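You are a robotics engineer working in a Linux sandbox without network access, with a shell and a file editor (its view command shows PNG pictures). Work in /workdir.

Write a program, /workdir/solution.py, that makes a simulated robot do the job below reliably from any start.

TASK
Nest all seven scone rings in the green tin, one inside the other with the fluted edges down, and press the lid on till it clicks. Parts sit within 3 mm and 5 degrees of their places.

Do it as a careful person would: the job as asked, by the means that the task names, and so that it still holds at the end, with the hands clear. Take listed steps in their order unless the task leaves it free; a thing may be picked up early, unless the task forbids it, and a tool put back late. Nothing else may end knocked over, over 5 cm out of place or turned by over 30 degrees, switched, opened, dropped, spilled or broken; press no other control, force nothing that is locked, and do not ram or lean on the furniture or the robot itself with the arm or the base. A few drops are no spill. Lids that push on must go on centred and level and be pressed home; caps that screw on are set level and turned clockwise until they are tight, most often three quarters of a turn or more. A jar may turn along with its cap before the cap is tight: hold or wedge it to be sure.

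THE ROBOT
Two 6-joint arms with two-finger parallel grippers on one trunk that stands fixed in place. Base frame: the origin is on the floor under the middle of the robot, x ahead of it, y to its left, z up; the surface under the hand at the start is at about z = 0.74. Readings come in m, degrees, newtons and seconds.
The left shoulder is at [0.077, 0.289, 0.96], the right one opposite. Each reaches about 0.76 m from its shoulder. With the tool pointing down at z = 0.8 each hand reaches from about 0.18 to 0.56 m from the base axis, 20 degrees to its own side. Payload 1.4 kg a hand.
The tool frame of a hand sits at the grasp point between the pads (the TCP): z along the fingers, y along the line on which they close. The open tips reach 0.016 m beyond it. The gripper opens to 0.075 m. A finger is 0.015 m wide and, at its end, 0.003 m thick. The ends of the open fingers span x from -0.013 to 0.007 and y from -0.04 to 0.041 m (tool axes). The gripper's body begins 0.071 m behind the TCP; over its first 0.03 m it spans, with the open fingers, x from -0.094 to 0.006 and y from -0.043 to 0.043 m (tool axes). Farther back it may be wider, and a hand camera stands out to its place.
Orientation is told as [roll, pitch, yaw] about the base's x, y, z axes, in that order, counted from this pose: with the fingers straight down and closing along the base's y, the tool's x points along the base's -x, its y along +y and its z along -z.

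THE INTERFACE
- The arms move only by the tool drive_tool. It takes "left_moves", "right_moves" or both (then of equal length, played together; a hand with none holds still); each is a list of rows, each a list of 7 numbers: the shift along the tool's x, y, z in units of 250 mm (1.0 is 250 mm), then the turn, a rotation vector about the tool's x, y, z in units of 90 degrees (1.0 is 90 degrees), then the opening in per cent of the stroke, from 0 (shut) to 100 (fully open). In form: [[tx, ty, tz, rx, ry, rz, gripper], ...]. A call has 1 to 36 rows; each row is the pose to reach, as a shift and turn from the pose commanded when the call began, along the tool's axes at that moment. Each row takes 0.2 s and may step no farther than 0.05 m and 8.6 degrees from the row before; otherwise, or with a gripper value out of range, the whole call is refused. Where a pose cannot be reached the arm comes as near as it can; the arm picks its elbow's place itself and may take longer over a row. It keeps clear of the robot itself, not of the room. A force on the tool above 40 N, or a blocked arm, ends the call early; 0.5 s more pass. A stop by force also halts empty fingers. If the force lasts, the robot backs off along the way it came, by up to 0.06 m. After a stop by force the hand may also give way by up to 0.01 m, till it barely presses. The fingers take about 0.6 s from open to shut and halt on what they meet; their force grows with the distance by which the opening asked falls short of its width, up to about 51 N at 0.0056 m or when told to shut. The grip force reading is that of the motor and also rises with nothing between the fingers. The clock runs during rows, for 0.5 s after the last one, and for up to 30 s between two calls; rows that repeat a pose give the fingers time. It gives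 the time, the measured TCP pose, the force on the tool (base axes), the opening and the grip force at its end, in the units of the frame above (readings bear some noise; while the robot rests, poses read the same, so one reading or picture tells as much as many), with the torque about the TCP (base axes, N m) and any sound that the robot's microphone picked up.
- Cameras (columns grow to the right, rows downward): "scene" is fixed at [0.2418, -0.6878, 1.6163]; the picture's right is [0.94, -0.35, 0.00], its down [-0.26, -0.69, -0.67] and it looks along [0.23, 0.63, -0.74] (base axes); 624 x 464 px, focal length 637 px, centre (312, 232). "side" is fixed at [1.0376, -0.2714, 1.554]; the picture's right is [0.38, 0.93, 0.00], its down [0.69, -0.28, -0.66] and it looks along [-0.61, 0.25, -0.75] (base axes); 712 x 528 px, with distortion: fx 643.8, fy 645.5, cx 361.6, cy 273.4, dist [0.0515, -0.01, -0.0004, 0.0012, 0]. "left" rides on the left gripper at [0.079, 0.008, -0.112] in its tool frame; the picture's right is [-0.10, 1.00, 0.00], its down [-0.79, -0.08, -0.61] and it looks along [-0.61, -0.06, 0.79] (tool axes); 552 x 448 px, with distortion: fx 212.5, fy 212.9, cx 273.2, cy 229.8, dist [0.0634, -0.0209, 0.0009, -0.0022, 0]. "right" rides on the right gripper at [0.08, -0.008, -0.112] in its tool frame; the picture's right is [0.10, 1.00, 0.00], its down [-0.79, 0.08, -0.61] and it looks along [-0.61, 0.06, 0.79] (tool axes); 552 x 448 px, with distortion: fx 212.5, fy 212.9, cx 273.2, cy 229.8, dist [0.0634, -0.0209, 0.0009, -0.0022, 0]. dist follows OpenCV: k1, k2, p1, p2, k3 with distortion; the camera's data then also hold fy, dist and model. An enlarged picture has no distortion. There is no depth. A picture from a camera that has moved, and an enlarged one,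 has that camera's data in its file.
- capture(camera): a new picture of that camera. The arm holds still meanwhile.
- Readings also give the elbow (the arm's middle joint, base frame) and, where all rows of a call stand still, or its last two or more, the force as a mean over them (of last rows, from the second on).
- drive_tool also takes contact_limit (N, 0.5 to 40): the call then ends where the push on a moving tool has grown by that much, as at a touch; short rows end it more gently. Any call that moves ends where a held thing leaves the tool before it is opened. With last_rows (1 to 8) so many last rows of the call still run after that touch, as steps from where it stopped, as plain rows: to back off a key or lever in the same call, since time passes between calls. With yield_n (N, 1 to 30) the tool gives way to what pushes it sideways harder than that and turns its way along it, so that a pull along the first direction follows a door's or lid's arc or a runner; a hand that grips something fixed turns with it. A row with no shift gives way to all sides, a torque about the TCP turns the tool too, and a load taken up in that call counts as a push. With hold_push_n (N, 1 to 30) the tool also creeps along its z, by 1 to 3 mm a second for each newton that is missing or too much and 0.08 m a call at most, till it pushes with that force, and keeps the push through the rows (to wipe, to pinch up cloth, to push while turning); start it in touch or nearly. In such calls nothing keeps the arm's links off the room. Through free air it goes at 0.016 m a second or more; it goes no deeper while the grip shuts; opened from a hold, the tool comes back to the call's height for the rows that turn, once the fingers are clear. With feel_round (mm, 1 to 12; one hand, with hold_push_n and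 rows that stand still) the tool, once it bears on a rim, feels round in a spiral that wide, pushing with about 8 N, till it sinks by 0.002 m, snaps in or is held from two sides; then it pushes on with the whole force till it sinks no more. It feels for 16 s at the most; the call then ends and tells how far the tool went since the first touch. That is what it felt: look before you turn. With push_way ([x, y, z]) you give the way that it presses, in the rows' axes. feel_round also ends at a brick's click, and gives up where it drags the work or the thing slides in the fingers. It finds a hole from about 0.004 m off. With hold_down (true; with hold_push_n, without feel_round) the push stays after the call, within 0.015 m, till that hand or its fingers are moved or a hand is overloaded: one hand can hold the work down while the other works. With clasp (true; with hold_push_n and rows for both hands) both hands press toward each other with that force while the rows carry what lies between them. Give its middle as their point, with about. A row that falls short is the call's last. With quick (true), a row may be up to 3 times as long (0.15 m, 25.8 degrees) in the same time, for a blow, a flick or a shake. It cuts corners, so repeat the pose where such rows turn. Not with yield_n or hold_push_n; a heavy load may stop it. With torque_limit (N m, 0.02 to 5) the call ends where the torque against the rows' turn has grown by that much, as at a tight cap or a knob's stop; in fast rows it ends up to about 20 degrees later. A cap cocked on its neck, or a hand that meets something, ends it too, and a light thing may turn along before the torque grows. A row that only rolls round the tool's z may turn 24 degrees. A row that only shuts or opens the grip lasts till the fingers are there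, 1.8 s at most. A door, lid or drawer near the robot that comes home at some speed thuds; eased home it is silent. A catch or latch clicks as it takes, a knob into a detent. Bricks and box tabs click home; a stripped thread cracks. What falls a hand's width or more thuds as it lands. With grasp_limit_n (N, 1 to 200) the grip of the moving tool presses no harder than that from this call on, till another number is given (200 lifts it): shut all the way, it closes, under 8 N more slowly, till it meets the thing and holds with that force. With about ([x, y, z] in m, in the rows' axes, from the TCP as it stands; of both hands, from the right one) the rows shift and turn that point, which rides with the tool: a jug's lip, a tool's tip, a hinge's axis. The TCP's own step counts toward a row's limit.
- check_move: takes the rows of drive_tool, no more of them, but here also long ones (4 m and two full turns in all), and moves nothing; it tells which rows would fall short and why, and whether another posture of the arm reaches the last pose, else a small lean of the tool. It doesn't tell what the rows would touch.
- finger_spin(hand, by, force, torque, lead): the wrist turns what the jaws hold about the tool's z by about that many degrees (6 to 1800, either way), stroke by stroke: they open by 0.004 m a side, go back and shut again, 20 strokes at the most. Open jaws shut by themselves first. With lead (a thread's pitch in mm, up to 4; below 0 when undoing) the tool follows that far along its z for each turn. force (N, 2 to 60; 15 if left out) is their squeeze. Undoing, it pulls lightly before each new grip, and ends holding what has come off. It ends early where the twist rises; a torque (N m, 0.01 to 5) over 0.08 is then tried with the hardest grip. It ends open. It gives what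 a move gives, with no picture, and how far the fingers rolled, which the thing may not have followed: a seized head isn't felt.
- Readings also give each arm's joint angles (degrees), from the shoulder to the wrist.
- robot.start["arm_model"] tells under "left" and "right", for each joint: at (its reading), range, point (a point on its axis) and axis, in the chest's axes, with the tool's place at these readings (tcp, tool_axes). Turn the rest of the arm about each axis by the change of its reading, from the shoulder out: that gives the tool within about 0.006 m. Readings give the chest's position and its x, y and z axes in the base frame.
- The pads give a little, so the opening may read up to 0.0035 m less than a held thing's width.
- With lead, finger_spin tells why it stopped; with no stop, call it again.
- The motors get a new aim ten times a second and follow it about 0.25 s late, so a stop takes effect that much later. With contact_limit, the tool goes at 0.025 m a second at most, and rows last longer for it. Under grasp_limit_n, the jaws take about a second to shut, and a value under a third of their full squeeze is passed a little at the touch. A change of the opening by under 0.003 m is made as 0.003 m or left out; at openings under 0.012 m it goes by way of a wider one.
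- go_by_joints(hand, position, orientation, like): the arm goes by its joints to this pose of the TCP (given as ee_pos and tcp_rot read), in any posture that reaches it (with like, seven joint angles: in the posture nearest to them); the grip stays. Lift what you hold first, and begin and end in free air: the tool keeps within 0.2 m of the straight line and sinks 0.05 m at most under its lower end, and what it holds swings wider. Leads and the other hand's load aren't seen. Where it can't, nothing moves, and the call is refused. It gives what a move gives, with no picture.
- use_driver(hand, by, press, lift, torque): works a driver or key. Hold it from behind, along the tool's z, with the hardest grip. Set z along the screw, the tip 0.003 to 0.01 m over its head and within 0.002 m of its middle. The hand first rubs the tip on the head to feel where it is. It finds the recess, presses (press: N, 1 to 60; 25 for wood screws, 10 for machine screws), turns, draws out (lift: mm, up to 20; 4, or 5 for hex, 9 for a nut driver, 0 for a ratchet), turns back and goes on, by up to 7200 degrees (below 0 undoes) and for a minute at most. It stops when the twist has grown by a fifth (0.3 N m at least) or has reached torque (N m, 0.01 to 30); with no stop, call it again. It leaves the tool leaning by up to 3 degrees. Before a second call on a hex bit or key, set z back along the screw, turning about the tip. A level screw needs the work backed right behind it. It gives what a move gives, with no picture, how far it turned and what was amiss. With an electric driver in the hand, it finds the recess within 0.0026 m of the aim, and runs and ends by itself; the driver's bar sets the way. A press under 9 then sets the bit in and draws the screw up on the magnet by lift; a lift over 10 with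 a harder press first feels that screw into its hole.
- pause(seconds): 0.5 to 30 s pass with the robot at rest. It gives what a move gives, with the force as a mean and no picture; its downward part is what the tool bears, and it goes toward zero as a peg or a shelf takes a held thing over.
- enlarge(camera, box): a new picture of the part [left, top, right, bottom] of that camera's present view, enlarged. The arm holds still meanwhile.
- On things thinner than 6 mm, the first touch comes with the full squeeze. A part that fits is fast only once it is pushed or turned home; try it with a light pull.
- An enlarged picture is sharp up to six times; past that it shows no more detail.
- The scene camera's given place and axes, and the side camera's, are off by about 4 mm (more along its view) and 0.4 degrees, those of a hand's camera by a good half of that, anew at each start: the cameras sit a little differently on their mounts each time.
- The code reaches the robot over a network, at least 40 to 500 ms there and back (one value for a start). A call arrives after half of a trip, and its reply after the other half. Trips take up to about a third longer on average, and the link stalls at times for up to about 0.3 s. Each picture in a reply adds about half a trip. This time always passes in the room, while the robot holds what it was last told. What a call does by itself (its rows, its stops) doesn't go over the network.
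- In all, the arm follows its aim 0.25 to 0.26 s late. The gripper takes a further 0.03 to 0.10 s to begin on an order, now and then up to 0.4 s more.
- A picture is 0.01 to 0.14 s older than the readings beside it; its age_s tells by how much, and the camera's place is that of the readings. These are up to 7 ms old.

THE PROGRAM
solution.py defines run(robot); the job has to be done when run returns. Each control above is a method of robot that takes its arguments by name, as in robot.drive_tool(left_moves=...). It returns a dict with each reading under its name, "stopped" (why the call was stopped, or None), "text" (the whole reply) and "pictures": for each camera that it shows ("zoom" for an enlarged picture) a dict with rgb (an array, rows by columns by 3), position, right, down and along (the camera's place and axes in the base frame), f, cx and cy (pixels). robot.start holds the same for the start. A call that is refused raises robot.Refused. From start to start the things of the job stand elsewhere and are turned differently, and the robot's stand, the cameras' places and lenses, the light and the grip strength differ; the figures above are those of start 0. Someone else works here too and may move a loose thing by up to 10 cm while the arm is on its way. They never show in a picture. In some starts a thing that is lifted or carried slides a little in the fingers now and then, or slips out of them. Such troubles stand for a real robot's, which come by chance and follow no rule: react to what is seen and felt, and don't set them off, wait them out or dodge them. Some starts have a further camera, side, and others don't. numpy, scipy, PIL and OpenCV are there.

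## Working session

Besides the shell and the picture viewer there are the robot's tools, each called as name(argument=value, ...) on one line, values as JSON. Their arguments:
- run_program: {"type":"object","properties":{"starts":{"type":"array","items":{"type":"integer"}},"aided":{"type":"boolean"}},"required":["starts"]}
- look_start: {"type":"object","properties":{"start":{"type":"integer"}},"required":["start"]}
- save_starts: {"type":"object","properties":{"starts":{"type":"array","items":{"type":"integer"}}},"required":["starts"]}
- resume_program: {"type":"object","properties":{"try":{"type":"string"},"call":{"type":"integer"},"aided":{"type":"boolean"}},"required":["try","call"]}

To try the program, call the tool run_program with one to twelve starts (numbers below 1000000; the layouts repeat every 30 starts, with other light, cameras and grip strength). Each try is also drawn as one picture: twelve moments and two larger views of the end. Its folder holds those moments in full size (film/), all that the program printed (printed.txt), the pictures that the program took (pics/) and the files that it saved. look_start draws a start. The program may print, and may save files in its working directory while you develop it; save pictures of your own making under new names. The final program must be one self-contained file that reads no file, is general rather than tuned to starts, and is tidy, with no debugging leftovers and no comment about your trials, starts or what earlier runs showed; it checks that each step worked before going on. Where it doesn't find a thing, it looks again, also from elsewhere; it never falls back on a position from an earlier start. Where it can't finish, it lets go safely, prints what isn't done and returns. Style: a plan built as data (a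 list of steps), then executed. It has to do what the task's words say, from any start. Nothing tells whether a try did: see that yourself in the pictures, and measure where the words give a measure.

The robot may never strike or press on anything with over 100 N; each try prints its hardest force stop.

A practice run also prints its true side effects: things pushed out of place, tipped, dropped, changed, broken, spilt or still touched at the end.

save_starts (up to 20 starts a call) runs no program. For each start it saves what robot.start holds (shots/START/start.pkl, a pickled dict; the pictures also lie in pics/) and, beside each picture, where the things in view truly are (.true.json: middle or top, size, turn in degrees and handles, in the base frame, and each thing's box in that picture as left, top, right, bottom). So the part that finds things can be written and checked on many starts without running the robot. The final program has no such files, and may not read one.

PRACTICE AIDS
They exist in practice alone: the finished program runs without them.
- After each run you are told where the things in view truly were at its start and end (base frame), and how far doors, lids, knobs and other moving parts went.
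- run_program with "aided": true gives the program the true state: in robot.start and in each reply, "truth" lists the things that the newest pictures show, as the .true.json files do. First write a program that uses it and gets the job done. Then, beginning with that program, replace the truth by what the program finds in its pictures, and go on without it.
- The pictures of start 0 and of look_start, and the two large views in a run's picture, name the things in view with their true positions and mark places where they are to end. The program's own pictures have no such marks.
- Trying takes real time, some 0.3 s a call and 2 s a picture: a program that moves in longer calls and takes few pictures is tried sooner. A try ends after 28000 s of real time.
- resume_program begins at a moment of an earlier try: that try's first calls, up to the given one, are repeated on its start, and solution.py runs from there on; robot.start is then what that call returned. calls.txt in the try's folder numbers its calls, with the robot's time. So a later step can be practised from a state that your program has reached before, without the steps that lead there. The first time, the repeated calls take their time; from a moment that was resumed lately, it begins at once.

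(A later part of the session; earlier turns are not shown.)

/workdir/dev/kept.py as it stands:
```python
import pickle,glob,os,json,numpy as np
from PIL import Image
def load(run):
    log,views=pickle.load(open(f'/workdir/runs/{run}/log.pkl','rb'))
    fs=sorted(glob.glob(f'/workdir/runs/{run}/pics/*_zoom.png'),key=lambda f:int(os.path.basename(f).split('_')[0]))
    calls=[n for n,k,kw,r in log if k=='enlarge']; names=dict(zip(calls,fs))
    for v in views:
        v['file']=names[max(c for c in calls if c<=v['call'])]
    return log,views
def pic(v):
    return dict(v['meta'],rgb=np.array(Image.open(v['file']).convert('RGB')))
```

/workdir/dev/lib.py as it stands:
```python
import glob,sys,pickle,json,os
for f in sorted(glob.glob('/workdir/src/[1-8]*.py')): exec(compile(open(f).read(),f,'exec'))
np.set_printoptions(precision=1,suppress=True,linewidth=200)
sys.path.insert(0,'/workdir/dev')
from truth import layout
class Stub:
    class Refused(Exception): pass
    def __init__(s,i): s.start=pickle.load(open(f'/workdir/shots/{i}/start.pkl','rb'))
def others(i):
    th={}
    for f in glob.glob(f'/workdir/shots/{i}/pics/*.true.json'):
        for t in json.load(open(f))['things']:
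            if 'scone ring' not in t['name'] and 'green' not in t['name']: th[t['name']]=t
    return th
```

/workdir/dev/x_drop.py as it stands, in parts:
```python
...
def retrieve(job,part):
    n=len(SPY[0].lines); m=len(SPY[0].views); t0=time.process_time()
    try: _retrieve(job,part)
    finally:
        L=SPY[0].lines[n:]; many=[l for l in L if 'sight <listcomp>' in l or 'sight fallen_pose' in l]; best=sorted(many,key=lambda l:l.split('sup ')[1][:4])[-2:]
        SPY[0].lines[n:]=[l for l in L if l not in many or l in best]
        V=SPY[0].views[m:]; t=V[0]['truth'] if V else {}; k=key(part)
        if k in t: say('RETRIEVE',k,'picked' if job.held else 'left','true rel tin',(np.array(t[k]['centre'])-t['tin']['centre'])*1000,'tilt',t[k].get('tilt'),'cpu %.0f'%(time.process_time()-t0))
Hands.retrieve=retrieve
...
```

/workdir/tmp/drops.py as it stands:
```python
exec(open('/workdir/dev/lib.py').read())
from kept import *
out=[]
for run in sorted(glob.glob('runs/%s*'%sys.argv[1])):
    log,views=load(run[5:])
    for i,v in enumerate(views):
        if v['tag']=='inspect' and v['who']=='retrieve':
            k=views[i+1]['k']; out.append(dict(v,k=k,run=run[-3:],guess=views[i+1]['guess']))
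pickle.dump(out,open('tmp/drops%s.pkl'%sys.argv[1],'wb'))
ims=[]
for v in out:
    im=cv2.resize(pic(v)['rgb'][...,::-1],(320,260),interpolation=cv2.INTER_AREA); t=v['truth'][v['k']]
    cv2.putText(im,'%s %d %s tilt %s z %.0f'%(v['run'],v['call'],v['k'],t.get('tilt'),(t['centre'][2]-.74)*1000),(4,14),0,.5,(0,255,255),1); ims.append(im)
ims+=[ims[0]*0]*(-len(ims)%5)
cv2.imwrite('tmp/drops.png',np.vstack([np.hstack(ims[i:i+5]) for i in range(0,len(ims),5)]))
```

run_program(starts=[151,153,155,157,159,160,148,165,141,149], aided=true)

```text
start 151: the program ran to its end; ended at 508 s after 433 calls; force stops 0; side effects: none; picture: runs/038_start151/film.png
truly, at the start (base frame, m): green ring tin middle [0.539, -0.062, 0.76], turned 87.0 degrees; fluted scone ring middle [0.65, 0.04, 0.756], turned 180.0 degrees; fluted scone ring middle [0.438, -0.012, 0.756], turned -142.0 degrees; fluted scone ring middle [0.434, -0.134, 0.756], turned -96.0 degrees; fluted scone ring middle [0.376, 0.145, 0.756], turned -150.0 degrees; fluted scone ring middle [0.331, -0.256, 0.756], turned 57.0 degrees; fluted scone ring middle [0.52, 0.1, 0.756], turned -75.0 degrees; fluted scone ring middle [0.549, -0.255, 0.756], turned -122.0 degrees; green tin lid middle [0.584, 0.239, 0.757], turned -170.0 degrees
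truly, at the end (base frame, m): green ring tin middle [0.531, -0.12, 0.76], turned 27.0 degrees; fluted scone ring middle [0.65, 0.04, 0.756], turned 180.0 degrees; fluted scone ring middle [0.438, -0.012, 0.756], turned -142.0 degrees; fluted scone ring middle [0.434, -0.134, 0.756], turned -96.0 degrees; fluted scone ring middle [0.376, 0.145, 0.756], turned -150.0 degrees; fluted scone ring middle [0.331, -0.256, 0.756], turned 57.0 degrees; fluted scone ring middle [0.52, 0.1, 0.756], turned -75.0 degrees; fluted scone ring middle [0.531, -0.12, 0.779], turned -164.0 degrees; green tin lid middle [0.584, 0.239, 0.757], turned -170.0 degrees; spare oven door middle [0.497, -0.623, 0.78], turned -90.0 degrees; black pivot nut middle [0.421, -0.732, 0.797], turned -90.0 degrees; brass keeper nut middle [0.389, -0.782, 0.8], turned -90.0 degrees
110 Could not nest the 90 mm ring: dropped.
128 Could not back off: the fingers missed the 90 mm ring.
156 Could not back off: something is in the right hand's way.
182 Could not back off: something is in the right hand's way.
278 Could not nest the 90 mm ring: the tin is nowhere to be seen.
294 Could not back off: the fingers missed the 90 mm ring.
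317 Could not back off: something stands where the 90 mm ring was to go.
321 Could not back off: something stands where the 90 mm ring was to go.
425 Could not nest the 90 mm ring: the tin is nowhere to be seen.
433 Not done: nest the 90 mm ring; centre the 90 mm ring; nest the 80 mm ring; centre the 80 mm ring; nest the 70

start 153: the program ran to its end; ended at 539 s after 427 calls; force stops 0; side effects: none; picture: runs/038_start153/film.png
truly, at the start (base frame, m): green ring tin middle [0.463, -0.109, 0.76], turned -158.0 degrees; fluted scone ring middle [0.344, -0.244, 0.756], turned 14.0 degrees; fluted scone ring middle [0.383, 0.044, 0.756], turned -3.0 degrees; fluted scone ring middle [0.244, -0.193, 0.756], turned -87.0 degrees; fluted scone ring middle [0.3, 0.042, 0.756], turned 40.0 degrees; fluted scone ring middle [0.596, -0.168, 0.756], turned 139.0 degrees; fluted scone ring middle [0.575, 0.15, 0.756], turned -73.0 degrees; fluted scone ring middle [0.527, -0.301, 0.756], turned -89.0 degrees; green tin lid middle [0.577, 0.311, 0.757], turned -161.0 degrees; black pivot nut middle [0.421, -0.682, 0.797], turned -90.0 degrees; spare oven door middle [0.497, -0.573, 0.78], turned -90.0 degrees; brass keeper nut middle [0.389, -0.732, 0.8], turned -90.0 degrees; latch keeper middle [0.421, -0.732, 0.784], turned -90.0 degrees; brass keeper nut middle [0.453, -0.732, 0.8], turned -90.0 degrees; new latch middle [0.421, -0.737, 0.799], turned -90.0 degrees
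truly, at the end (base frame, m): green ring tin middle [0.463, -0.109, 0.76], turned -158.0 degrees; fluted scone ring middle [0.344, -0.244, 0.756], turned 14.0 degrees; fluted scone ring middle [0.383, 0.044, 0.756], turned -3.0 degrees; fluted scone ring middle [0.244, -0.193, 0.756], turned -87.0 degrees; fluted scone ring middle [0.3, 0.042, 0.756], turned 40.0 degrees; fluted scone ring middle [0.578, -0.178, 0.756], turned -30.0 degrees; fluted scone ring middle [0.463, -0.11, 0.76], turned -129.0 degrees; fluted scone ring middle [0.464, -0.109, 0.76], turned -62.0 degrees; green tin lid middle [0.577, 0.311, 0.757], turned -161.0 degrees; spare oven door middle [0.497, -0.573, 0.78], turned -90.0 degrees; black pivot nut middle [0.421, -0.682, 0.797], turned -90.0 degrees; brass keeper nut middle [0.389, -0.732, 0.8], turned -90.0 degrees; latch keeper middle [0.421, -0.732, 0.784], turned -90.0 degrees; brass keeper nut middle [0.453, -0.732, 0.8], turned -90.0 degrees; new latch middle [0.421, -0.737, 0.799], turned -90.0 degrees
197 Could not nest the 70 mm ring: dropped.
206 Could not back off: the 70 mm ring is no longer where it was.
215 Could not back off: the 70 mm ring is no longer where it was.
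233 Could not back off: the 70 mm ring is no longer where it was.
361 Could not nest the 70 mm ring: the 70 mm ring is no longer where it was.
426 Could not nest the 70 mm ring: the 70 mm ring is no longer where it was.
427 Not done: nest the 70 mm ring; centre the 70 mm ring; nest the 60 mm ring; centre the 60 mm ring; nest the 50

start 155: the program ran to its end; ended at 427 s after 391 calls; force stops 0; side effects: none; picture: runs/038_start155/film.png
truly, at the start (base frame, m): green ring tin middle [0.46, -0.045, 0.76], turned -4.0 degrees; fluted scone ring middle [0.334, -0.206, 0.756], turned -8.0 degrees; fluted scone ring middle [0.467, 0.059, 0.756], turned -141.0 degrees; fluted scone ring middle [0.52, -0.345, 0.756], turned -19.0 degrees; fluted scone ring middle [0.295, -0.086, 0.756], turned -49.0 degrees; fluted scone ring middle [0.603, -0.011, 0.756], turned 36.0 degrees; fluted scone ring middle [0.407, 0.245, 0.756], turned 158.0 degrees; fluted scone ring middle [0.512, -0.241, 0.756], turned 14.0 degrees; green tin lid middle [0.593, 0.292, 0.757], turned -175.0 degrees; spare oven door middle [0.497, -0.623, 0.78], turned -90.0 degrees; black pivot nut middle [0.421, -0.732, 0.797], turned -90.0 degrees; brass keeper nut middle [0.389, -0.782, 0.8], turned -90.0 degrees; latch keeper middle [0.421, -0.782, 0.784], turned -90.0 degrees; brass keeper nut middle [0.453, -0.782, 0.8], turned -90.0 degrees; new latch middle [0.421, -0.788, 0.799], turned -90.0 degrees
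truly, at the end (base frame, m): green ring tin middle [0.356, 0.027, 0.76], turned 12.0 degrees; fluted scone ring middle [0.334, -0.206, 0.756], turned -8.0 degrees; fluted scone ring middle [0.467, 0.059, 0.756], turned -141.0 degrees; fluted scone ring middle [0.52, -0.345, 0.756], turned -19.0 degrees; fluted scone ring middle [0.295, -0.086, 0.756], turned -49.0 degrees; fluted scone ring middle [0.603, -0.011, 0.756], turned 36.0 degrees; fluted scone ring middle [0.342, 0.112, 0.78], turned 177.0 degrees; fluted scone ring middle [0.357, 0.026, 0.76], turned 57.0 degrees; green tin lid middle [0.593, 0.292, 0.757], turned -175.0 degrees; spare oven door middle [0.497, -0.623, 0.78], turned -90.0 degrees; black pivot nut middle [0.421, -0.732, 0.797], turned -90.0 degrees; brass keeper nut middle [0.389, -0.782, 0.8], turned -90.0 degrees
184 Could not nest the 80 mm ring: dropped.
290 Could not nest the 80 mm ring: the 80 mm ring is nowhere to be seen.
390 Could not nest the 80 mm ring: the 80 mm ring is nowhere to be seen.
391 Not done: nest the 80 mm ring; centre the 80 mm ring; nest the 70 mm ring; centre the 70 mm ring; nest the 60

start 157: the program ran to its end; ended at 1519 s after 1004 calls; force stops 0; side effects: none; picture: runs/038_start157/film.png
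truly, at the start (base frame, m): green ring tin middle [0.527, -0.07, 0.76], turned -89.0 degrees; fluted scone ring middle [0.475, 0.132, 0.756], turned -145.0 degrees; fluted scone ring middle [0.485, 0.233, 0.756], turned -128.0 degrees; fluted scone ring middle [0.546, -0.192, 0.756], turned 162.0 degrees; fluted scone ring middle [0.266, 0.005, 0.756], turned 171.0 degrees; fluted scone ring middle [0.386, 0.02, 0.756], turned -49.0 degrees; fluted scone ring middle [0.638, -0.061, 0.756], turned -93.0 degrees; fluted scone ring middle [0.321, -0.211, 0.756], turned 128.0 degrees; green tin lid middle [0.351, 0.244, 0.757], turned 92.0 degrees; spare oven door middle [0.497, -0.623, 0.78], turned -90.0 degrees; black pivot nut middle [0.421, -0.732, 0.797], turned -90.0 degrees; brass keeper nut middle [0.389, -0.782, 0.8], turned -90.0 degrees; latch keeper middle [0.421, -0.782, 0.784], turned -90.0 degrees; brass keeper nut middle [0.453, -0.782, 0.8], turned -90.0 degrees; new latch middle [0.421, -0.788, 0.799], turned -90.0 degrees
truly, at the end (base frame, m): green ring tin middle [0.48, -0.1, 0.76], turned -98.0 degrees; fluted scone ring middle [0.475, 0.132, 0.756], turned -145.0 degrees; fluted scone ring middle [0.485, 0.233, 0.756], turned -128.0 degrees; fluted scone ring middle [0.546, -0.192, 0.756], turned 162.0 degrees; fluted scone ring middle [0.483, -0.103, 0.782], turned -163.0 degrees; fluted scone ring middle [0.482, -0.104, 0.76], turned -83.0 degrees; fluted scone ring middle [0.482, -0.104, 0.76], turned -94.0 degrees; fluted scone ring middle [0.482, -0.101, 0.76], turned 71.0 degrees; green tin lid middle [0.351, 0.244, 0.757], turned 92.0 degrees; spare oven door middle [0.497, -0.623, 0.78], turned -90.0 degrees
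114 Could not nest the 90 mm ring: dropped.
137 Could not back off: the 90 mm ring is no longer where it was.
151 Could not back off: the 90 mm ring is no longer where it was.
169 Could not back off: the 90 mm ring has slipped.
200 Could not nest the 90 mm ring: something is in the right hand's way.
361 Could not nest the 80 mm ring: dropped.
383 Could not back off: the 80 mm ring has slipped.
509 Could not nest the 70 mm ring: dropped.
647 Could not nest the 60 mm ring: dropped.
656 Could not back off: the 60 mm ring is no longer where it was.
687 Could not back off: something is in the right hand's way.
702 Could not back off: the right arm stopped short (out of reach).
810 Could not nest the 60 mm ring: the 60 mm ring is nowhere to be seen.
822 Could not back off: the 60 mm ring is no longer where it was.
829 Could not back off: the 60 mm ring is no longer where it was.
871 Could not back off: the fingers missed the 60 mm ring.
996 Could not nest the 60 mm ring: the 60 mm ring is nowhere to be seen.
1004 Not done: nest the 60 mm ring; centre the 60 mm ring; nest the 50 mm ring; centre the 50 mm ring; nest the 40

start 159: the program ran to its end; ended at 484 s after 392 calls; force stops 0; side effects: none; picture: runs/038_start159/film.png
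truly, at the start (base frame, m): green ring tin middle [0.503, 0.075, 0.76], turned 0.0 degrees; fluted scone ring middle [0.5, -0.014, 0.756], turned 80.0 degrees; fluted scone ring middle [0.351, -0.119, 0.756], turned -34.0 degrees; fluted scone ring middle [0.368, -0.224, 0.756], turned 32.0 degrees; fluted scone ring middle [0.579, -0.029, 0.756], turned -167.0 degrees; fluted scone ring middle [0.245, -0.066, 0.756], turned -115.0 degrees; fluted scone ring middle [0.339, 0.226, 0.756], turned -97.0 degrees; fluted scone ring middle [0.599, -0.209, 0.756], turned 29.0 degrees; green tin lid middle [0.629, 0.338, 0.757], turned -70.0 degrees
truly, at the end (base frame, m): green ring tin middle [0.386, 0.008, 0.76], turned -15.0 degrees; fluted scone ring middle [0.5, -0.014, 0.756], turned 80.0 degrees; fluted scone ring middle [0.351, -0.119, 0.756], turned -34.0 degrees; fluted scone ring middle [0.368, -0.224, 0.756], turned 32.0 degrees; fluted scone ring middle [0.579, -0.029, 0.756], turned -167.0 degrees; fluted scone ring middle [0.245, -0.066, 0.756], turned -115.0 degrees; fluted scone ring middle [0.381, 0.005, 0.76], turned -109.0 degrees; fluted scone ring middle [0.384, 0.007, 0.76], turned 66.0 degrees; green tin lid middle [0.629, 0.338, 0.757], turned -70.0 degrees; black pivot nut middle [0.421, -0.632, 0.797], turned -90.0 degrees; spare oven door middle [0.497, -0.523, 0.78], turned -90.0 degrees; brass keeper nut middle [0.389, -0.682, 0.8], turned -90.0 degrees; latch keeper middle [0.421, -0.682, 0.784], turned -90.0 degrees; new latch middle [0.421, -0.688, 0.799], turned -90.0 degrees; brass keeper nut middle [0.453, -0.682, 0.8], turned -90.0 degrees
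112 Could not nest the 90 mm ring: dropped.
233 Could not nest the 80 mm ring: the 80 mm ring is no longer where it was.
263 Could not nest the 80 mm ring: dropped.
283 Could not back off: the fingers missed the 80 mm ring.
391 Could not nest the 80 mm ring: the tin is nowhere to be seen.
392 Not done: nest the 80 mm ring; centre the 80 mm ring; nest the 70 mm ring; centre the 70 mm ring; nest the 60

start 160: the program ran to its end; ended at 994 s after 715 calls; force stops 0; side effects: none; picture: runs/038_start160/film.png
truly, at the start (base frame, m): green ring tin middle [0.48, -0.116, 0.76], turned -50.0 degrees; fluted scone ring middle [0.46, 0.148, 0.756], turned 120.0 degrees; fluted scone ring middle [0.309, -0.079, 0.756], turned 54.0 degrees; fluted scone ring middle [0.609, -0.194, 0.756], turned -133.0 degrees; fluted scone ring middle [0.611, -0.064, 0.756], turned -75.0 degrees; fluted scone ring middle [0.413, -0.325, 0.756], turned -119.0 degrees; fluted scone ring middle [0.487, 0.049, 0.756], turned -70.0 degrees; fluted scone ring middle [0.607, -0.334, 0.756], turned -132.0 degrees; green tin lid middle [0.571, 0.292, 0.757], turned 109.0 degrees
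truly, at the end (base frame, m): green ring tin middle [0.361, 0.015, 0.76], turned -26.0 degrees; fluted scone ring middle [0.46, 0.148, 0.756], turned 120.0 degrees; fluted scone ring middle [0.309, -0.079, 0.756], turned 54.0 degrees; fluted scone ring middle [0.609, -0.194, 0.756], turned -133.0 degrees; fluted scone ring middle [0.611, -0.064, 0.756], turned -75.0 degrees; fluted scone ring middle [0.413, -0.325, 0.756], turned -119.0 degrees; fluted scone ring middle [0.423, 0.041, 0.778], turned -74.0 degrees; fluted scone ring middle [0.361, 0.015, 0.76], turned -77.0 degrees; green tin lid middle [0.571, 0.292, 0.757], turned 109.0 degrees; spare oven door middle [0.497, -0.623, 0.78], turned -90.0 degrees; black pivot nut middle [0.421, -0.732, 0.797], turned -90.0 degrees; brass keeper nut middle [0.389, -0.782, 0.8], turned -90.0 degrees
112 Could not nest the 90 mm ring: dropped.
247 Could not nest the 80 mm ring: dropped.
272 Could not back off: the left arm stopped short (out of reach).
297 Could not back off: the left arm stopped short (out of reach).
322 Could not back off: the left arm stopped short (out of reach).
441 Could not nest the 80 mm ring: the 80 mm ring is nowhere to be seen.
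467 Could not back off: the left arm stopped short (out of reach).
492 Could not back off: the left arm stopped short (out of reach).
517 Could not back off: the left arm stopped short (out of reach).
638 Could not nest the 80 mm ring: the 80 mm ring is nowhere to be seen.
664 Could not back off: the left arm stopped short (out of reach).
689 Could not back off: the left arm stopped short (out of reach).
714 Could not back off: the left arm stopped short (out of reach).
715 Not done: nest the 80 mm ring; centre the 80 mm ring; nest the 70 mm ring; centre the 70 mm ring; nest the 60

start 148: the program ran to its end; ended at 1021 s after 703 calls; force stops 0; side effects: none; picture: runs/038_start148/film.png
truly, at the start (base frame, m): green ring tin middle [0.316, 0.404, 0.76], turned 24.0 degrees; fluted scone ring middle [0.321, 0.184, 0.756], turned -87.0 degrees; fluted scone ring middle [0.41, 0.307, 0.756], turned -89.0 degrees; fluted scone ring middle [0.534, -0.027, 0.756], turned 32.0 degrees; fluted scone ring middle [0.426, 0.468, 0.756], turned 33.0 degrees; fluted scone ring middle [0.485, 0.363, 0.756], turned -130.0 degrees; fluted scone ring middle [0.472, 0.101, 0.756], turned 19.0 degrees; fluted scone ring middle [0.581, 0.22, 0.756], turned 136.0 degrees; green tin lid middle [0.29, 0.652, 0.757], turned -52.0 degrees; leaflet middle [0.65, 0.473, 0.873], turned -45.0 degrees
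truly, at the end (base frame, m): green ring tin middle [0.315, 0.403, 0.76], turned 24.0 degrees; fluted scone ring middle [0.321, 0.184, 0.756], turned -87.0 degrees; fluted scone ring middle [0.41, 0.307, 0.756], turned -89.0 degrees; fluted scone ring middle [0.534, -0.027, 0.756], turned 32.0 degrees; fluted scone ring middle [0.426, 0.468, 0.756], turned 33.0 degrees; fluted scone ring middle [0.383, 0.38, 0.776], turned -116.0 degrees; fluted scone ring middle [0.315, 0.402, 0.76], turned 65.0 degrees; fluted scone ring middle [0.315, 0.402, 0.76], turned 147.0 degrees; green tin lid middle [0.317, 0.618, 0.757], turned -137.0 degrees; leaflet middle [0.65, 0.473, 0.873], turned -45.0 degrees
86 Could not drop the lid: dropped.
151 Could not drop the lid: dropped.
222 Could not nest the 90 mm ring: dropped.
304 Could not nest the 90 mm ring: the 90 mm ring has slipped.
420 Could not nest the 70 mm ring: dropped.
429 Could not back off: the 70 mm ring is no longer where it was.
436 Could not back off: the 70 mm ring is no longer where it was.
445 Could not back off: the 70 mm ring is no longer where it was.
544 Could not nest the 70 mm ring: the 70 mm ring is nowhere to be seen.
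551 Could not back off: the 70 mm ring is no longer where it was.
569 Could not back off: the 70 mm ring is no longer where it was.
578 Could not back off: the 70 mm ring is no longer where it was.
679 Could not nest the 70 mm ring: the 70 mm ring is nowhere to be seen.
686 Could not back off: the 70 mm ring is no longer where it was.
695 Could not back off: the 70 mm ring is no longer where it was.
702 Could not back off: the 70 mm ring is no longer where it was.
703 Not done: nest the 70 mm ring; centre the 70 mm ring; nest the 60 mm ring; centre the 60 mm ring; nest the 50

start 165: the program ran to its end; ended at 413 s after 375 calls; force stops 0; side effects: none; picture: runs/038_start165/film.png
truly, at the start (base frame, m): green ring tin middle [0.495, -0.06, 0.76], turned -173.0 degrees; fluted scone ring middle [0.322, -0.025, 0.756], turned -63.0 degrees; fluted scone ring middle [0.517, 0.061, 0.756], turned 11.0 degrees; fluted scone ring middle [0.383, -0.303, 0.756], turned 15.0 degrees; fluted scone ring middle [0.429, 0.167, 0.756], turned -126.0 degrees; fluted scone ring middle [0.602, 0.065, 0.756], turned 160.0 degrees; fluted scone ring middle [0.324, 0.097, 0.756], turned 6.0 degrees; fluted scone ring middle [0.563, -0.195, 0.756], turned -14.0 degrees; green tin lid middle [0.6, 0.216, 0.757], turned -94.0 degrees; black pivot nut middle [0.421, -0.682, 0.797], turned -90.0 degrees; spare oven door middle [0.497, -0.573, 0.78], turned -90.0 degrees; brass keeper nut middle [0.389, -0.732, 0.8], turned -90.0 degrees; latch keeper middle [0.421, -0.732, 0.784], turned -90.0 degrees; brass keeper nut middle [0.453, -0.732, 0.8], turned -90.0 degrees; new latch middle [0.421, -0.737, 0.799], turned -90.0 degrees
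truly, at the end (base frame, m): green ring tin middle [0.397, 0.006, 0.76], turned -160.0 degrees; fluted scone ring middle [0.322, -0.025, 0.756], turned -63.0 degrees; fluted scone ring middle [0.517, 0.061, 0.756], turned 11.0 degrees; fluted scone ring middle [0.383, -0.303, 0.756], turned 15.0 degrees; fluted scone ring middle [0.429, 0.167, 0.756], turned -126.0 degrees; fluted scone ring middle [0.602, 0.065, 0.756], turned 160.0 degrees; fluted scone ring middle [0.345, 0.074, 0.78], turned 46.0 degrees; fluted scone ring middle [0.396, 0.005, 0.76], turned 15.0 degrees; green tin lid middle [0.6, 0.216, 0.757], turned -94.0 degrees; black pivot nut middle [0.421, -0.682, 0.797], turned -90.0 degrees; spare oven door middle [0.497, -0.573, 0.78], turned -90.0 degrees; brass keeper nut middle [0.389, -0.732, 0.8], turned -90.0 degrees; latch keeper middle [0.421, -0.732, 0.784], turned -90.0 degrees; brass keeper nut middle [0.453, -0.732, 0.8], turned -90.0 degrees; new latch middle [0.421, -0.737, 0.799], turned -90.0 degrees
193 Could not nest the 80 mm ring: dropped.
285 Could not nest the 80 mm ring: the 80 mm ring is nowhere to be seen.
374 Could not nest the 80 mm ring: the 80 mm ring is nowhere to be seen.
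375 Not done: nest the 80 mm ring; centre the 80 mm ring; nest the 70 mm ring; centre the 70 mm ring; nest the 60

start 141: the program ran to its end; ended at 447 s after 307 calls; force stops 0; side effects: none; picture: runs/038_start141/film.png
truly, at the start (base frame, m): green ring tin middle [0.519, 0.114, 0.76], turned 53.0 degrees; fluted scone ring middle [0.529, 0.348, 0.756], turned 60.0 degrees; fluted scone ring middle [0.31, 0.405, 0.756], turned 102.0 degrees; fluted scone ring middle [0.619, 0.297, 0.756], turned 6.0 degrees; fluted scone ring middle [0.421, 0.436, 0.756], turned -115.0 degrees; fluted scone ring middle [0.659, 0.033, 0.756], turned -155.0 degrees; fluted scone ring middle [0.447, 0.255, 0.756], turned 78.0 degrees; fluted scone ring middle [0.712, 0.181, 0.756], turned -38.0 degrees; green tin lid middle [0.369, 0.57, 0.757], turned -179.0 degrees
truly, at the end (base frame, m): green ring tin middle [0.487, 0.135, 0.76], turned 53.0 degrees; fluted scone ring middle [0.529, 0.348, 0.756], turned 60.0 degrees; fluted scone ring middle [0.31, 0.405, 0.756], turned 102.0 degrees; fluted scone ring middle [0.69, 0.242, 0.756], turned 7.0 degrees; fluted scone ring middle [0.421, 0.436, 0.756], turned -115.0 degrees; fluted scone ring middle [0.659, 0.033, 0.756], turned -155.0 degrees; fluted scone ring middle [0.447, 0.255, 0.756], turned 78.0 degrees; fluted scone ring middle [0.53, 0.184, 0.779], turned -49.0 degrees; green tin lid middle [0.369, 0.57, 0.757], turned -179.0 degrees
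159 Could not nest the 90 mm ring: dropped.
184 Could not back off: the left arm stopped short (out of reach).
209 Could not back off: the left arm stopped short (out of reach).
234 Could not back off: the left arm stopped short (out of reach).
292 Could not nest the 90 mm ring: the 90 mm ring is no longer where it was.
297 Could not back off: the left arm stopped short (stopped in row 10 (left hand): the arm was blocked (forearm on
304 Could not nest the 90 mm ring: the left arm stopped short (stopped in row 2 (left hand): the arm was blocked; 
307 Not done: nest the 90 mm ring; centre the 90 mm ring; nest the 80 mm ring; centre the 80 mm ring; nest the 70

start 149: the program ran to its end; ended at 467 s after 389 calls; force stops 0; side effects: none; picture: runs/038_start149/film.png
truly, at the start (base frame, m): green ring tin middle [0.48, -0.076, 0.76], turned -91.0 degrees; fluted scone ring middle [0.598, -0.082, 0.756], turned -103.0 degrees; fluted scone ring middle [0.551, 0.014, 0.756], turned 100.0 degrees; fluted scone ring middle [0.441, -0.196, 0.756], turned -72.0 degrees; fluted scone ring middle [0.561, 0.173, 0.756], turned 130.0 degrees; fluted scone ring middle [0.545, -0.2, 0.756], turned -121.0 degrees; fluted scone ring middle [0.337, -0.082, 0.756], turned -70.0 degrees; fluted scone ring middle [0.534, -0.33, 0.756], turned -80.0 degrees; green tin lid middle [0.403, 0.218, 0.757], turned -177.0 degrees
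truly, at the end (base frame, m): 
243 Could not nest the 70 mm ring: dropped.
269 Could not back off: the 70 mm ring has slipped.
272 Could not back off: something stands where the 70 mm ring was to go.
276 Could not back off: something stands where the 70 mm ring was to go.
373 Could not nest the 70 mm ring: the tin is no longer where it was.
386 Could not nest the 70 mm ring: the right arm stopped short (out of reach).
389 Not done: nest the 70 mm ring; centre the 70 mm ring; nest the 60 mm ring; centre the 60 mm ring; nest the 50
```

```bash
cd /workdir && for d in runs/038*; do echo == $d; grep "FALLEN\|DROP\|RETRIEVE" $d/trace.txt | sed 's/true rel tin//; s/cpu.*//' | cut -c1-110 | head -12; done
sed -i "s/v\['who'\]=='retrieve'/v['who']=='fallen_pose' and views[i+1]['tag']=='inspect'/; s/k=views\[i+1\]\['k'\]/k=views[i+2]['k']/; s/guess=views\[i+1\]\['guess'\]/guess=views[i+2]['guess'],second=views[i+1],first=any(0<v['call']-c<8 for c in drops)/; s/    log,views=load(run\[5:\])/    log,views=load(run[5:]); drops=[int(l.split()[0]) for l in open(run+'\/trace.txt') if 'DROP' in l]/; s/^for v in out:/for v in [v for v in out if v['first']]:/" tmp/drops.py; python tmp/drops.py 038
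```

```text
== runs/038_start141
159 DROP 90 at 83
165 FALLEN 90 true tilt 35 z 23 found tilt 35 z 26 err [-6.6 -4.4 -0. ]
184 RETRIEVE 90 left  [43. 49. 19.] tilt 35 
190 FALLEN 90 true tilt 35 z 23 found tilt 36 z 26 err [-6.4 -5.1 -0.5]
209 RETRIEVE 90 left  [43. 49. 19.] tilt 35 
215 FALLEN 90 true tilt 35 z 23 found tilt 36 z 26 err [-6.8 -4.6 -0.1]
234 RETRIEVE 90 left  [43. 49. 19.] tilt 35 
297 RETRIEVE 90 left  [43. 49. 19.] tilt 35 
303 FALLEN 90 true tilt 35 z 23 none
303 RETRIEVE 90 left  [43. 49. 19.] tilt 35 
== runs/038_start148
 86 DROP lid at 73
 92 FALLEN lid true tilt 27 z 23 found tilt 26 z 24 err [-6.3  3.9  0.2]
106 RETRIEVE lid picked  [-9. 68. 19.] tilt 27 
151 DROP lid at 66
157 FALLEN lid true tilt 27 z 23 found tilt 27 z 25 err [-7.1  3.9  1.2]
173 RETRIEVE lid picked  [-5. 69. 19.] tilt 27 
222 DROP 90 at 22
228 FALLEN 90 true tilt 0 z 40 found tilt 0 z 41 err [-7.1  2.6  0.6]
242 RETRIEVE 90 picked  [ 15. -18.  36.] tilt 0 
420 DROP 70 at 78
426 FALLEN 70 true tilt 45 z 20 found tilt 31 z 33 err [-79.8  19.2  10.7]
429 RETRIEVE 70 left  [ 68. -23.  16.] tilt 45 
== runs/038_start149
243 DROP 70 at 78
249 FALLEN 70 true tilt 44 z 20 found tilt 10 z 33 err [-57.6  42.5  12.5]
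269 RETRIEVE 70 picked  [ 42. -57.  16.] tilt 44 
== runs/038_start151
110 DROP 90 at 10
116 FALLEN 90 true tilt 29 z 24 found tilt 29 z 26 err [ 4.6 -1.   0.3]
128 RETRIEVE 90 picked  [ 0.  0. 20.] tilt 29 
135 FALLEN 90 true tilt 29 z 23 found tilt 29 z 26 err [ 3.8 -0.7  1.1]
156 RETRIEVE 90 left  [ 1.  0. 19.] tilt 29 
161 FALLEN 90 true tilt 29 z 23 found tilt 29 z 26 err [ 3.4 -0.6  0.7]
182 RETRIEVE 90 left  [ 1.  0. 19.] tilt 29 
282 FALLEN 90 true tilt 29 z 23 found tilt 29 z 25 err [2.2 0.6 0.4]
294 RETRIEVE 90 picked  [ 1.  0. 19.] tilt 29 
301 FALLEN 90 true tilt 28 z 23 found tilt 29 z 25 err [ 3.9 -0.7  0.3]
315 RETRIEVE 90 picked  [ 0.  0. 19.] tilt 28 
== runs/038_start153
197 DROP 70 at 44
203 FALLEN 70 true tilt 180 z 0 found tilt 29 z 33 err [-122.1   64.3   30.9]
206 RETRIEVE 70 left  [115. -69.  -4.] tilt 180 
210 FALLEN 70 true tilt 180 z 0 found tilt 18 z 34 err [-130.7   66.9   33.3]
215 RETRIEVE 70 left  [115. -69.  -4.] tilt 180 
220 FALLEN 70 true tilt 180 z 0 found tilt 17 z 34 err [-133.4   67.4   33.8]
233 RETRIEVE 70 left  [115. -69.  -4.] tilt 180 
366 FALLEN 70 true tilt 180 z 0 found tilt 2 z 1 err [-2.4  1.7  0.8]
366 RETRIEVE 70 left  [115. -69.  -4.] tilt 180 
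== runs/038_start155
184 DROP 80 at 37
190 FALLEN 80 true tilt 90 z 24 none
190 RETRIEVE 80 left  [-14.  85.  20.] tilt 90 
== runs/038_start157
114 DROP 90 at 22
120 FALLEN 90 true tilt 44 z 27 found tilt 43 z 32 err [3.5 4.3 0.5]
137 RETRIEVE 90 left  [-41. -27.  23.] tilt 44 
142 FALLEN 90 true tilt 52 z 29 found tilt 50 z 35 err [4.8 3.2 0.4]
151 RETRIEVE 90 left  [-38. -21.  25.] tilt 52 
155 FALLEN 90 true tilt 35 z 22 found tilt 39 z 31 err [2.9 2.7 5.6]
169 RETRIEVE 90 picked  [-61. -27.  18.] tilt 35 
206 FALLEN 90 true tilt 38 z 24 found tilt 36 z 28 err [4.5 2.6 0.9]
220 RETRIEVE 90 picked  [-58. -11.  20.] tilt 38 
361 DROP 80 at 73
367 FALLEN 80 true tilt 39 z 21 found tilt 38 z 25 err [4.  3.  0.8]
383 RETRIEVE 80 picked  [-22. -66.  17.] tilt 39 
== runs/038_start159
112 DROP 90 at 70
118 FALLEN 90 true tilt 36 z 23 found tilt 36 z 28 err [0.5 3.8 2. ]
132 RETRIEVE 90 picked  [ 43. -47.  19.] tilt 36 
263 DROP 80 at 7
269 FALLEN 80 true tilt 47 z 28 found tilt 12 z 20 err [ 2.7  4.1 -8. ]
283 RETRIEVE 80 picked  [-1.  1. 24.] tilt 47 
290 FALLEN 80 true tilt 0 z 4 found tilt 0 z 5 err [7.1 5.4 0.7]
290 RETRIEVE 80 left  [-5. -3.  0.] tilt 0 
== runs/038_start160
112 DROP 90 at 89
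118 FALLEN 90 true tilt 32 z 21 found tilt 32 z 25 err [-1.9  0.9  2.1]
132 RETRIEVE 90 picked  [ 40. -66.  17.] tilt 32 
247 DROP 80 at 74
253 FALLEN 80 true tilt 41 z 22 found tilt 40 z 26 err [-3.9 -0.2  0.7]
272 RETRIEVE 80 left  [62. 26. 18.] tilt 41 
278 FALLEN 80 true tilt 41 z 22 found tilt 41 z 27 err [-4.1  0.6  1.3]
297 RETRIEVE 80 left  [62. 26. 18.] tilt 41 
303 FALLEN 80 true tilt 41 z 22 found tilt 40 z 26 err [-3.8  0.3  0.5]
322 RETRIEVE 80 left  [62. 26. 18.] tilt 41 
448 FALLEN 80 true tilt 41 z 22 found tilt 41 z 26 err [-4.1  0.8  0.3]
467 RETRIEVE 80 left  [62. 26. 18.] tilt 41 
== runs/038_start165
193 DROP 80 at 35
199 FALLEN 80 true tilt 90 z 24 none
199 RETRIEVE 80 left  [-52.  68.  20.] tilt 90 Traceback (most recent call last):
  File "/workdir/tmp/drops.py", line 8, in <module>
    k=views[i+2]['k']; out.append(dict(v,k=k,run=run[-3:],guess=views[i+2]['guess'],second=views[i+1],first=any(0<v['call']-c<8 for c in drops)))
      ~~~~~~~~~~^^^^^
KeyError: 'k'
```

View /workdir/tmp/drops.png

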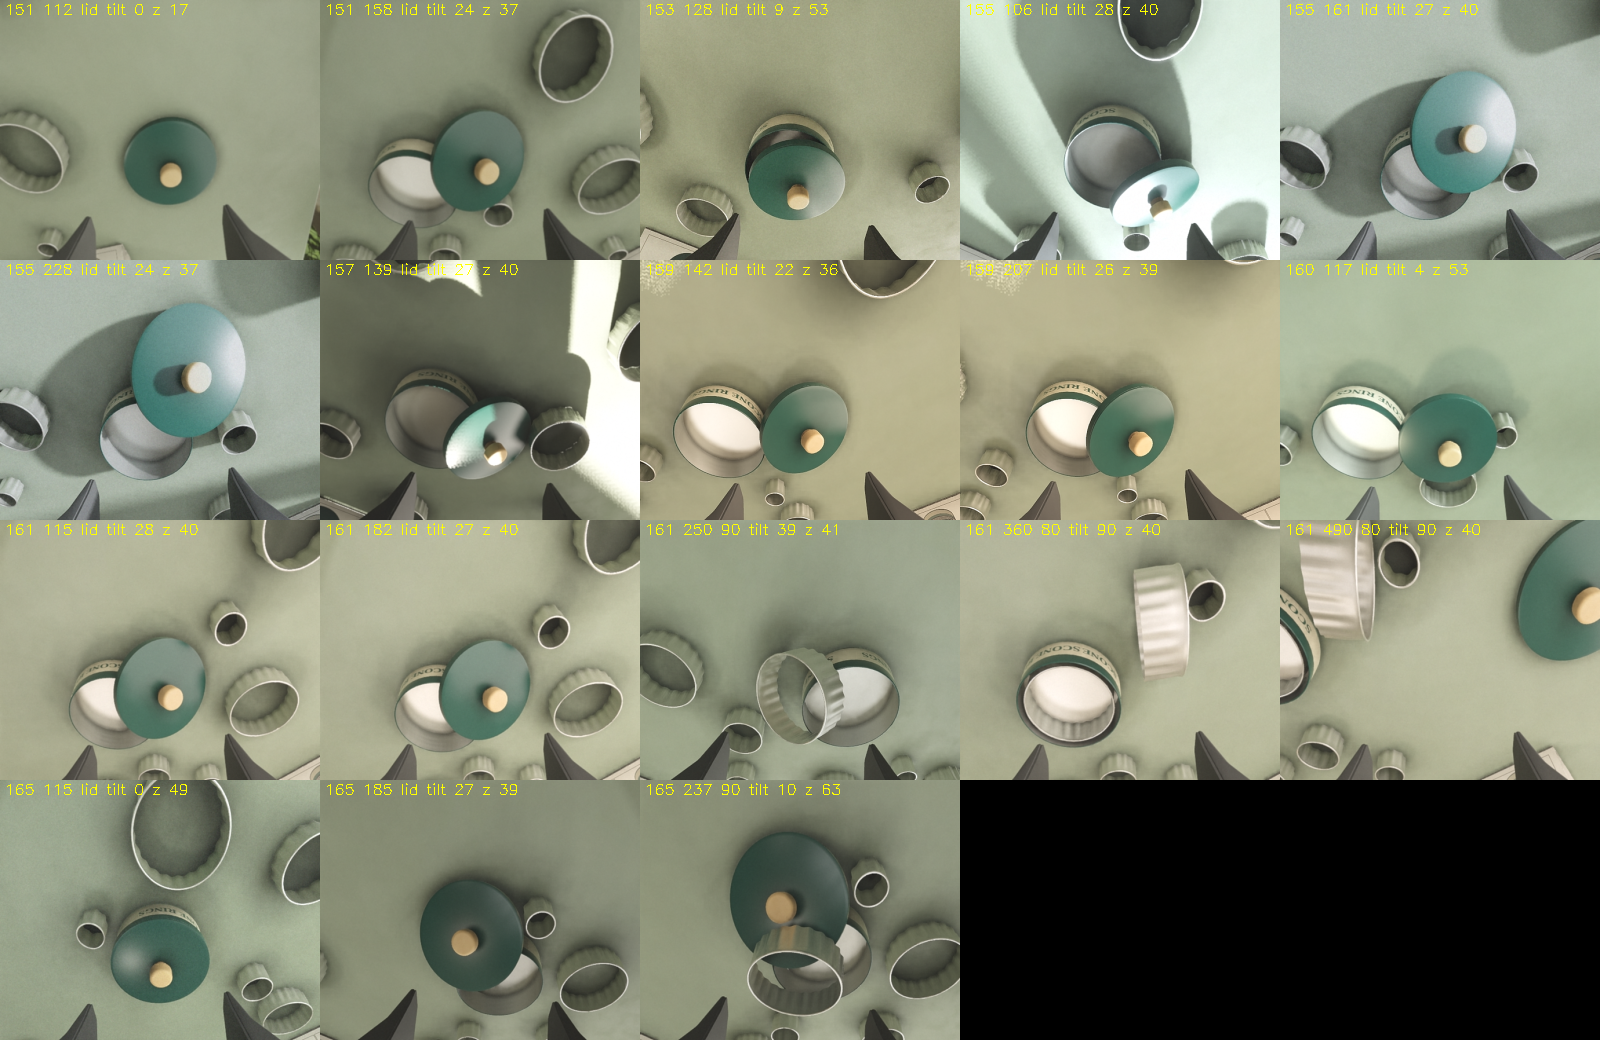

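```bash
cd /workdir && ls && wc -l src/*.py && cat mk.sh
```

```text
dev
mk.sh
pics
runs
shots
solution.py
src
start0
tmp
  101 src/10_geo.py
  233 src/20_vision.py
  130 src/25_parts.py
  228 src/30_arm.py
  243 src/40_bench.py
  270 src/50_hands.py
  235 src/60_job.py
   50 src/90_run.py
 1490 total
#!/bin/sh
# mk.sh [extra files]: builds solution.py from src (plus dev wrappers)
cd /workdir && cat src/*.py "$@" | python -c "
import sys,re
s=sys.stdin.read()
s=re.sub(r'\n+(# -{10,})',r'\n\n\n\1',s)
open('solution.py','w').write(s.rstrip()+'\n')" && python -m py_compile solution.py && rm -rf __pycache__
```

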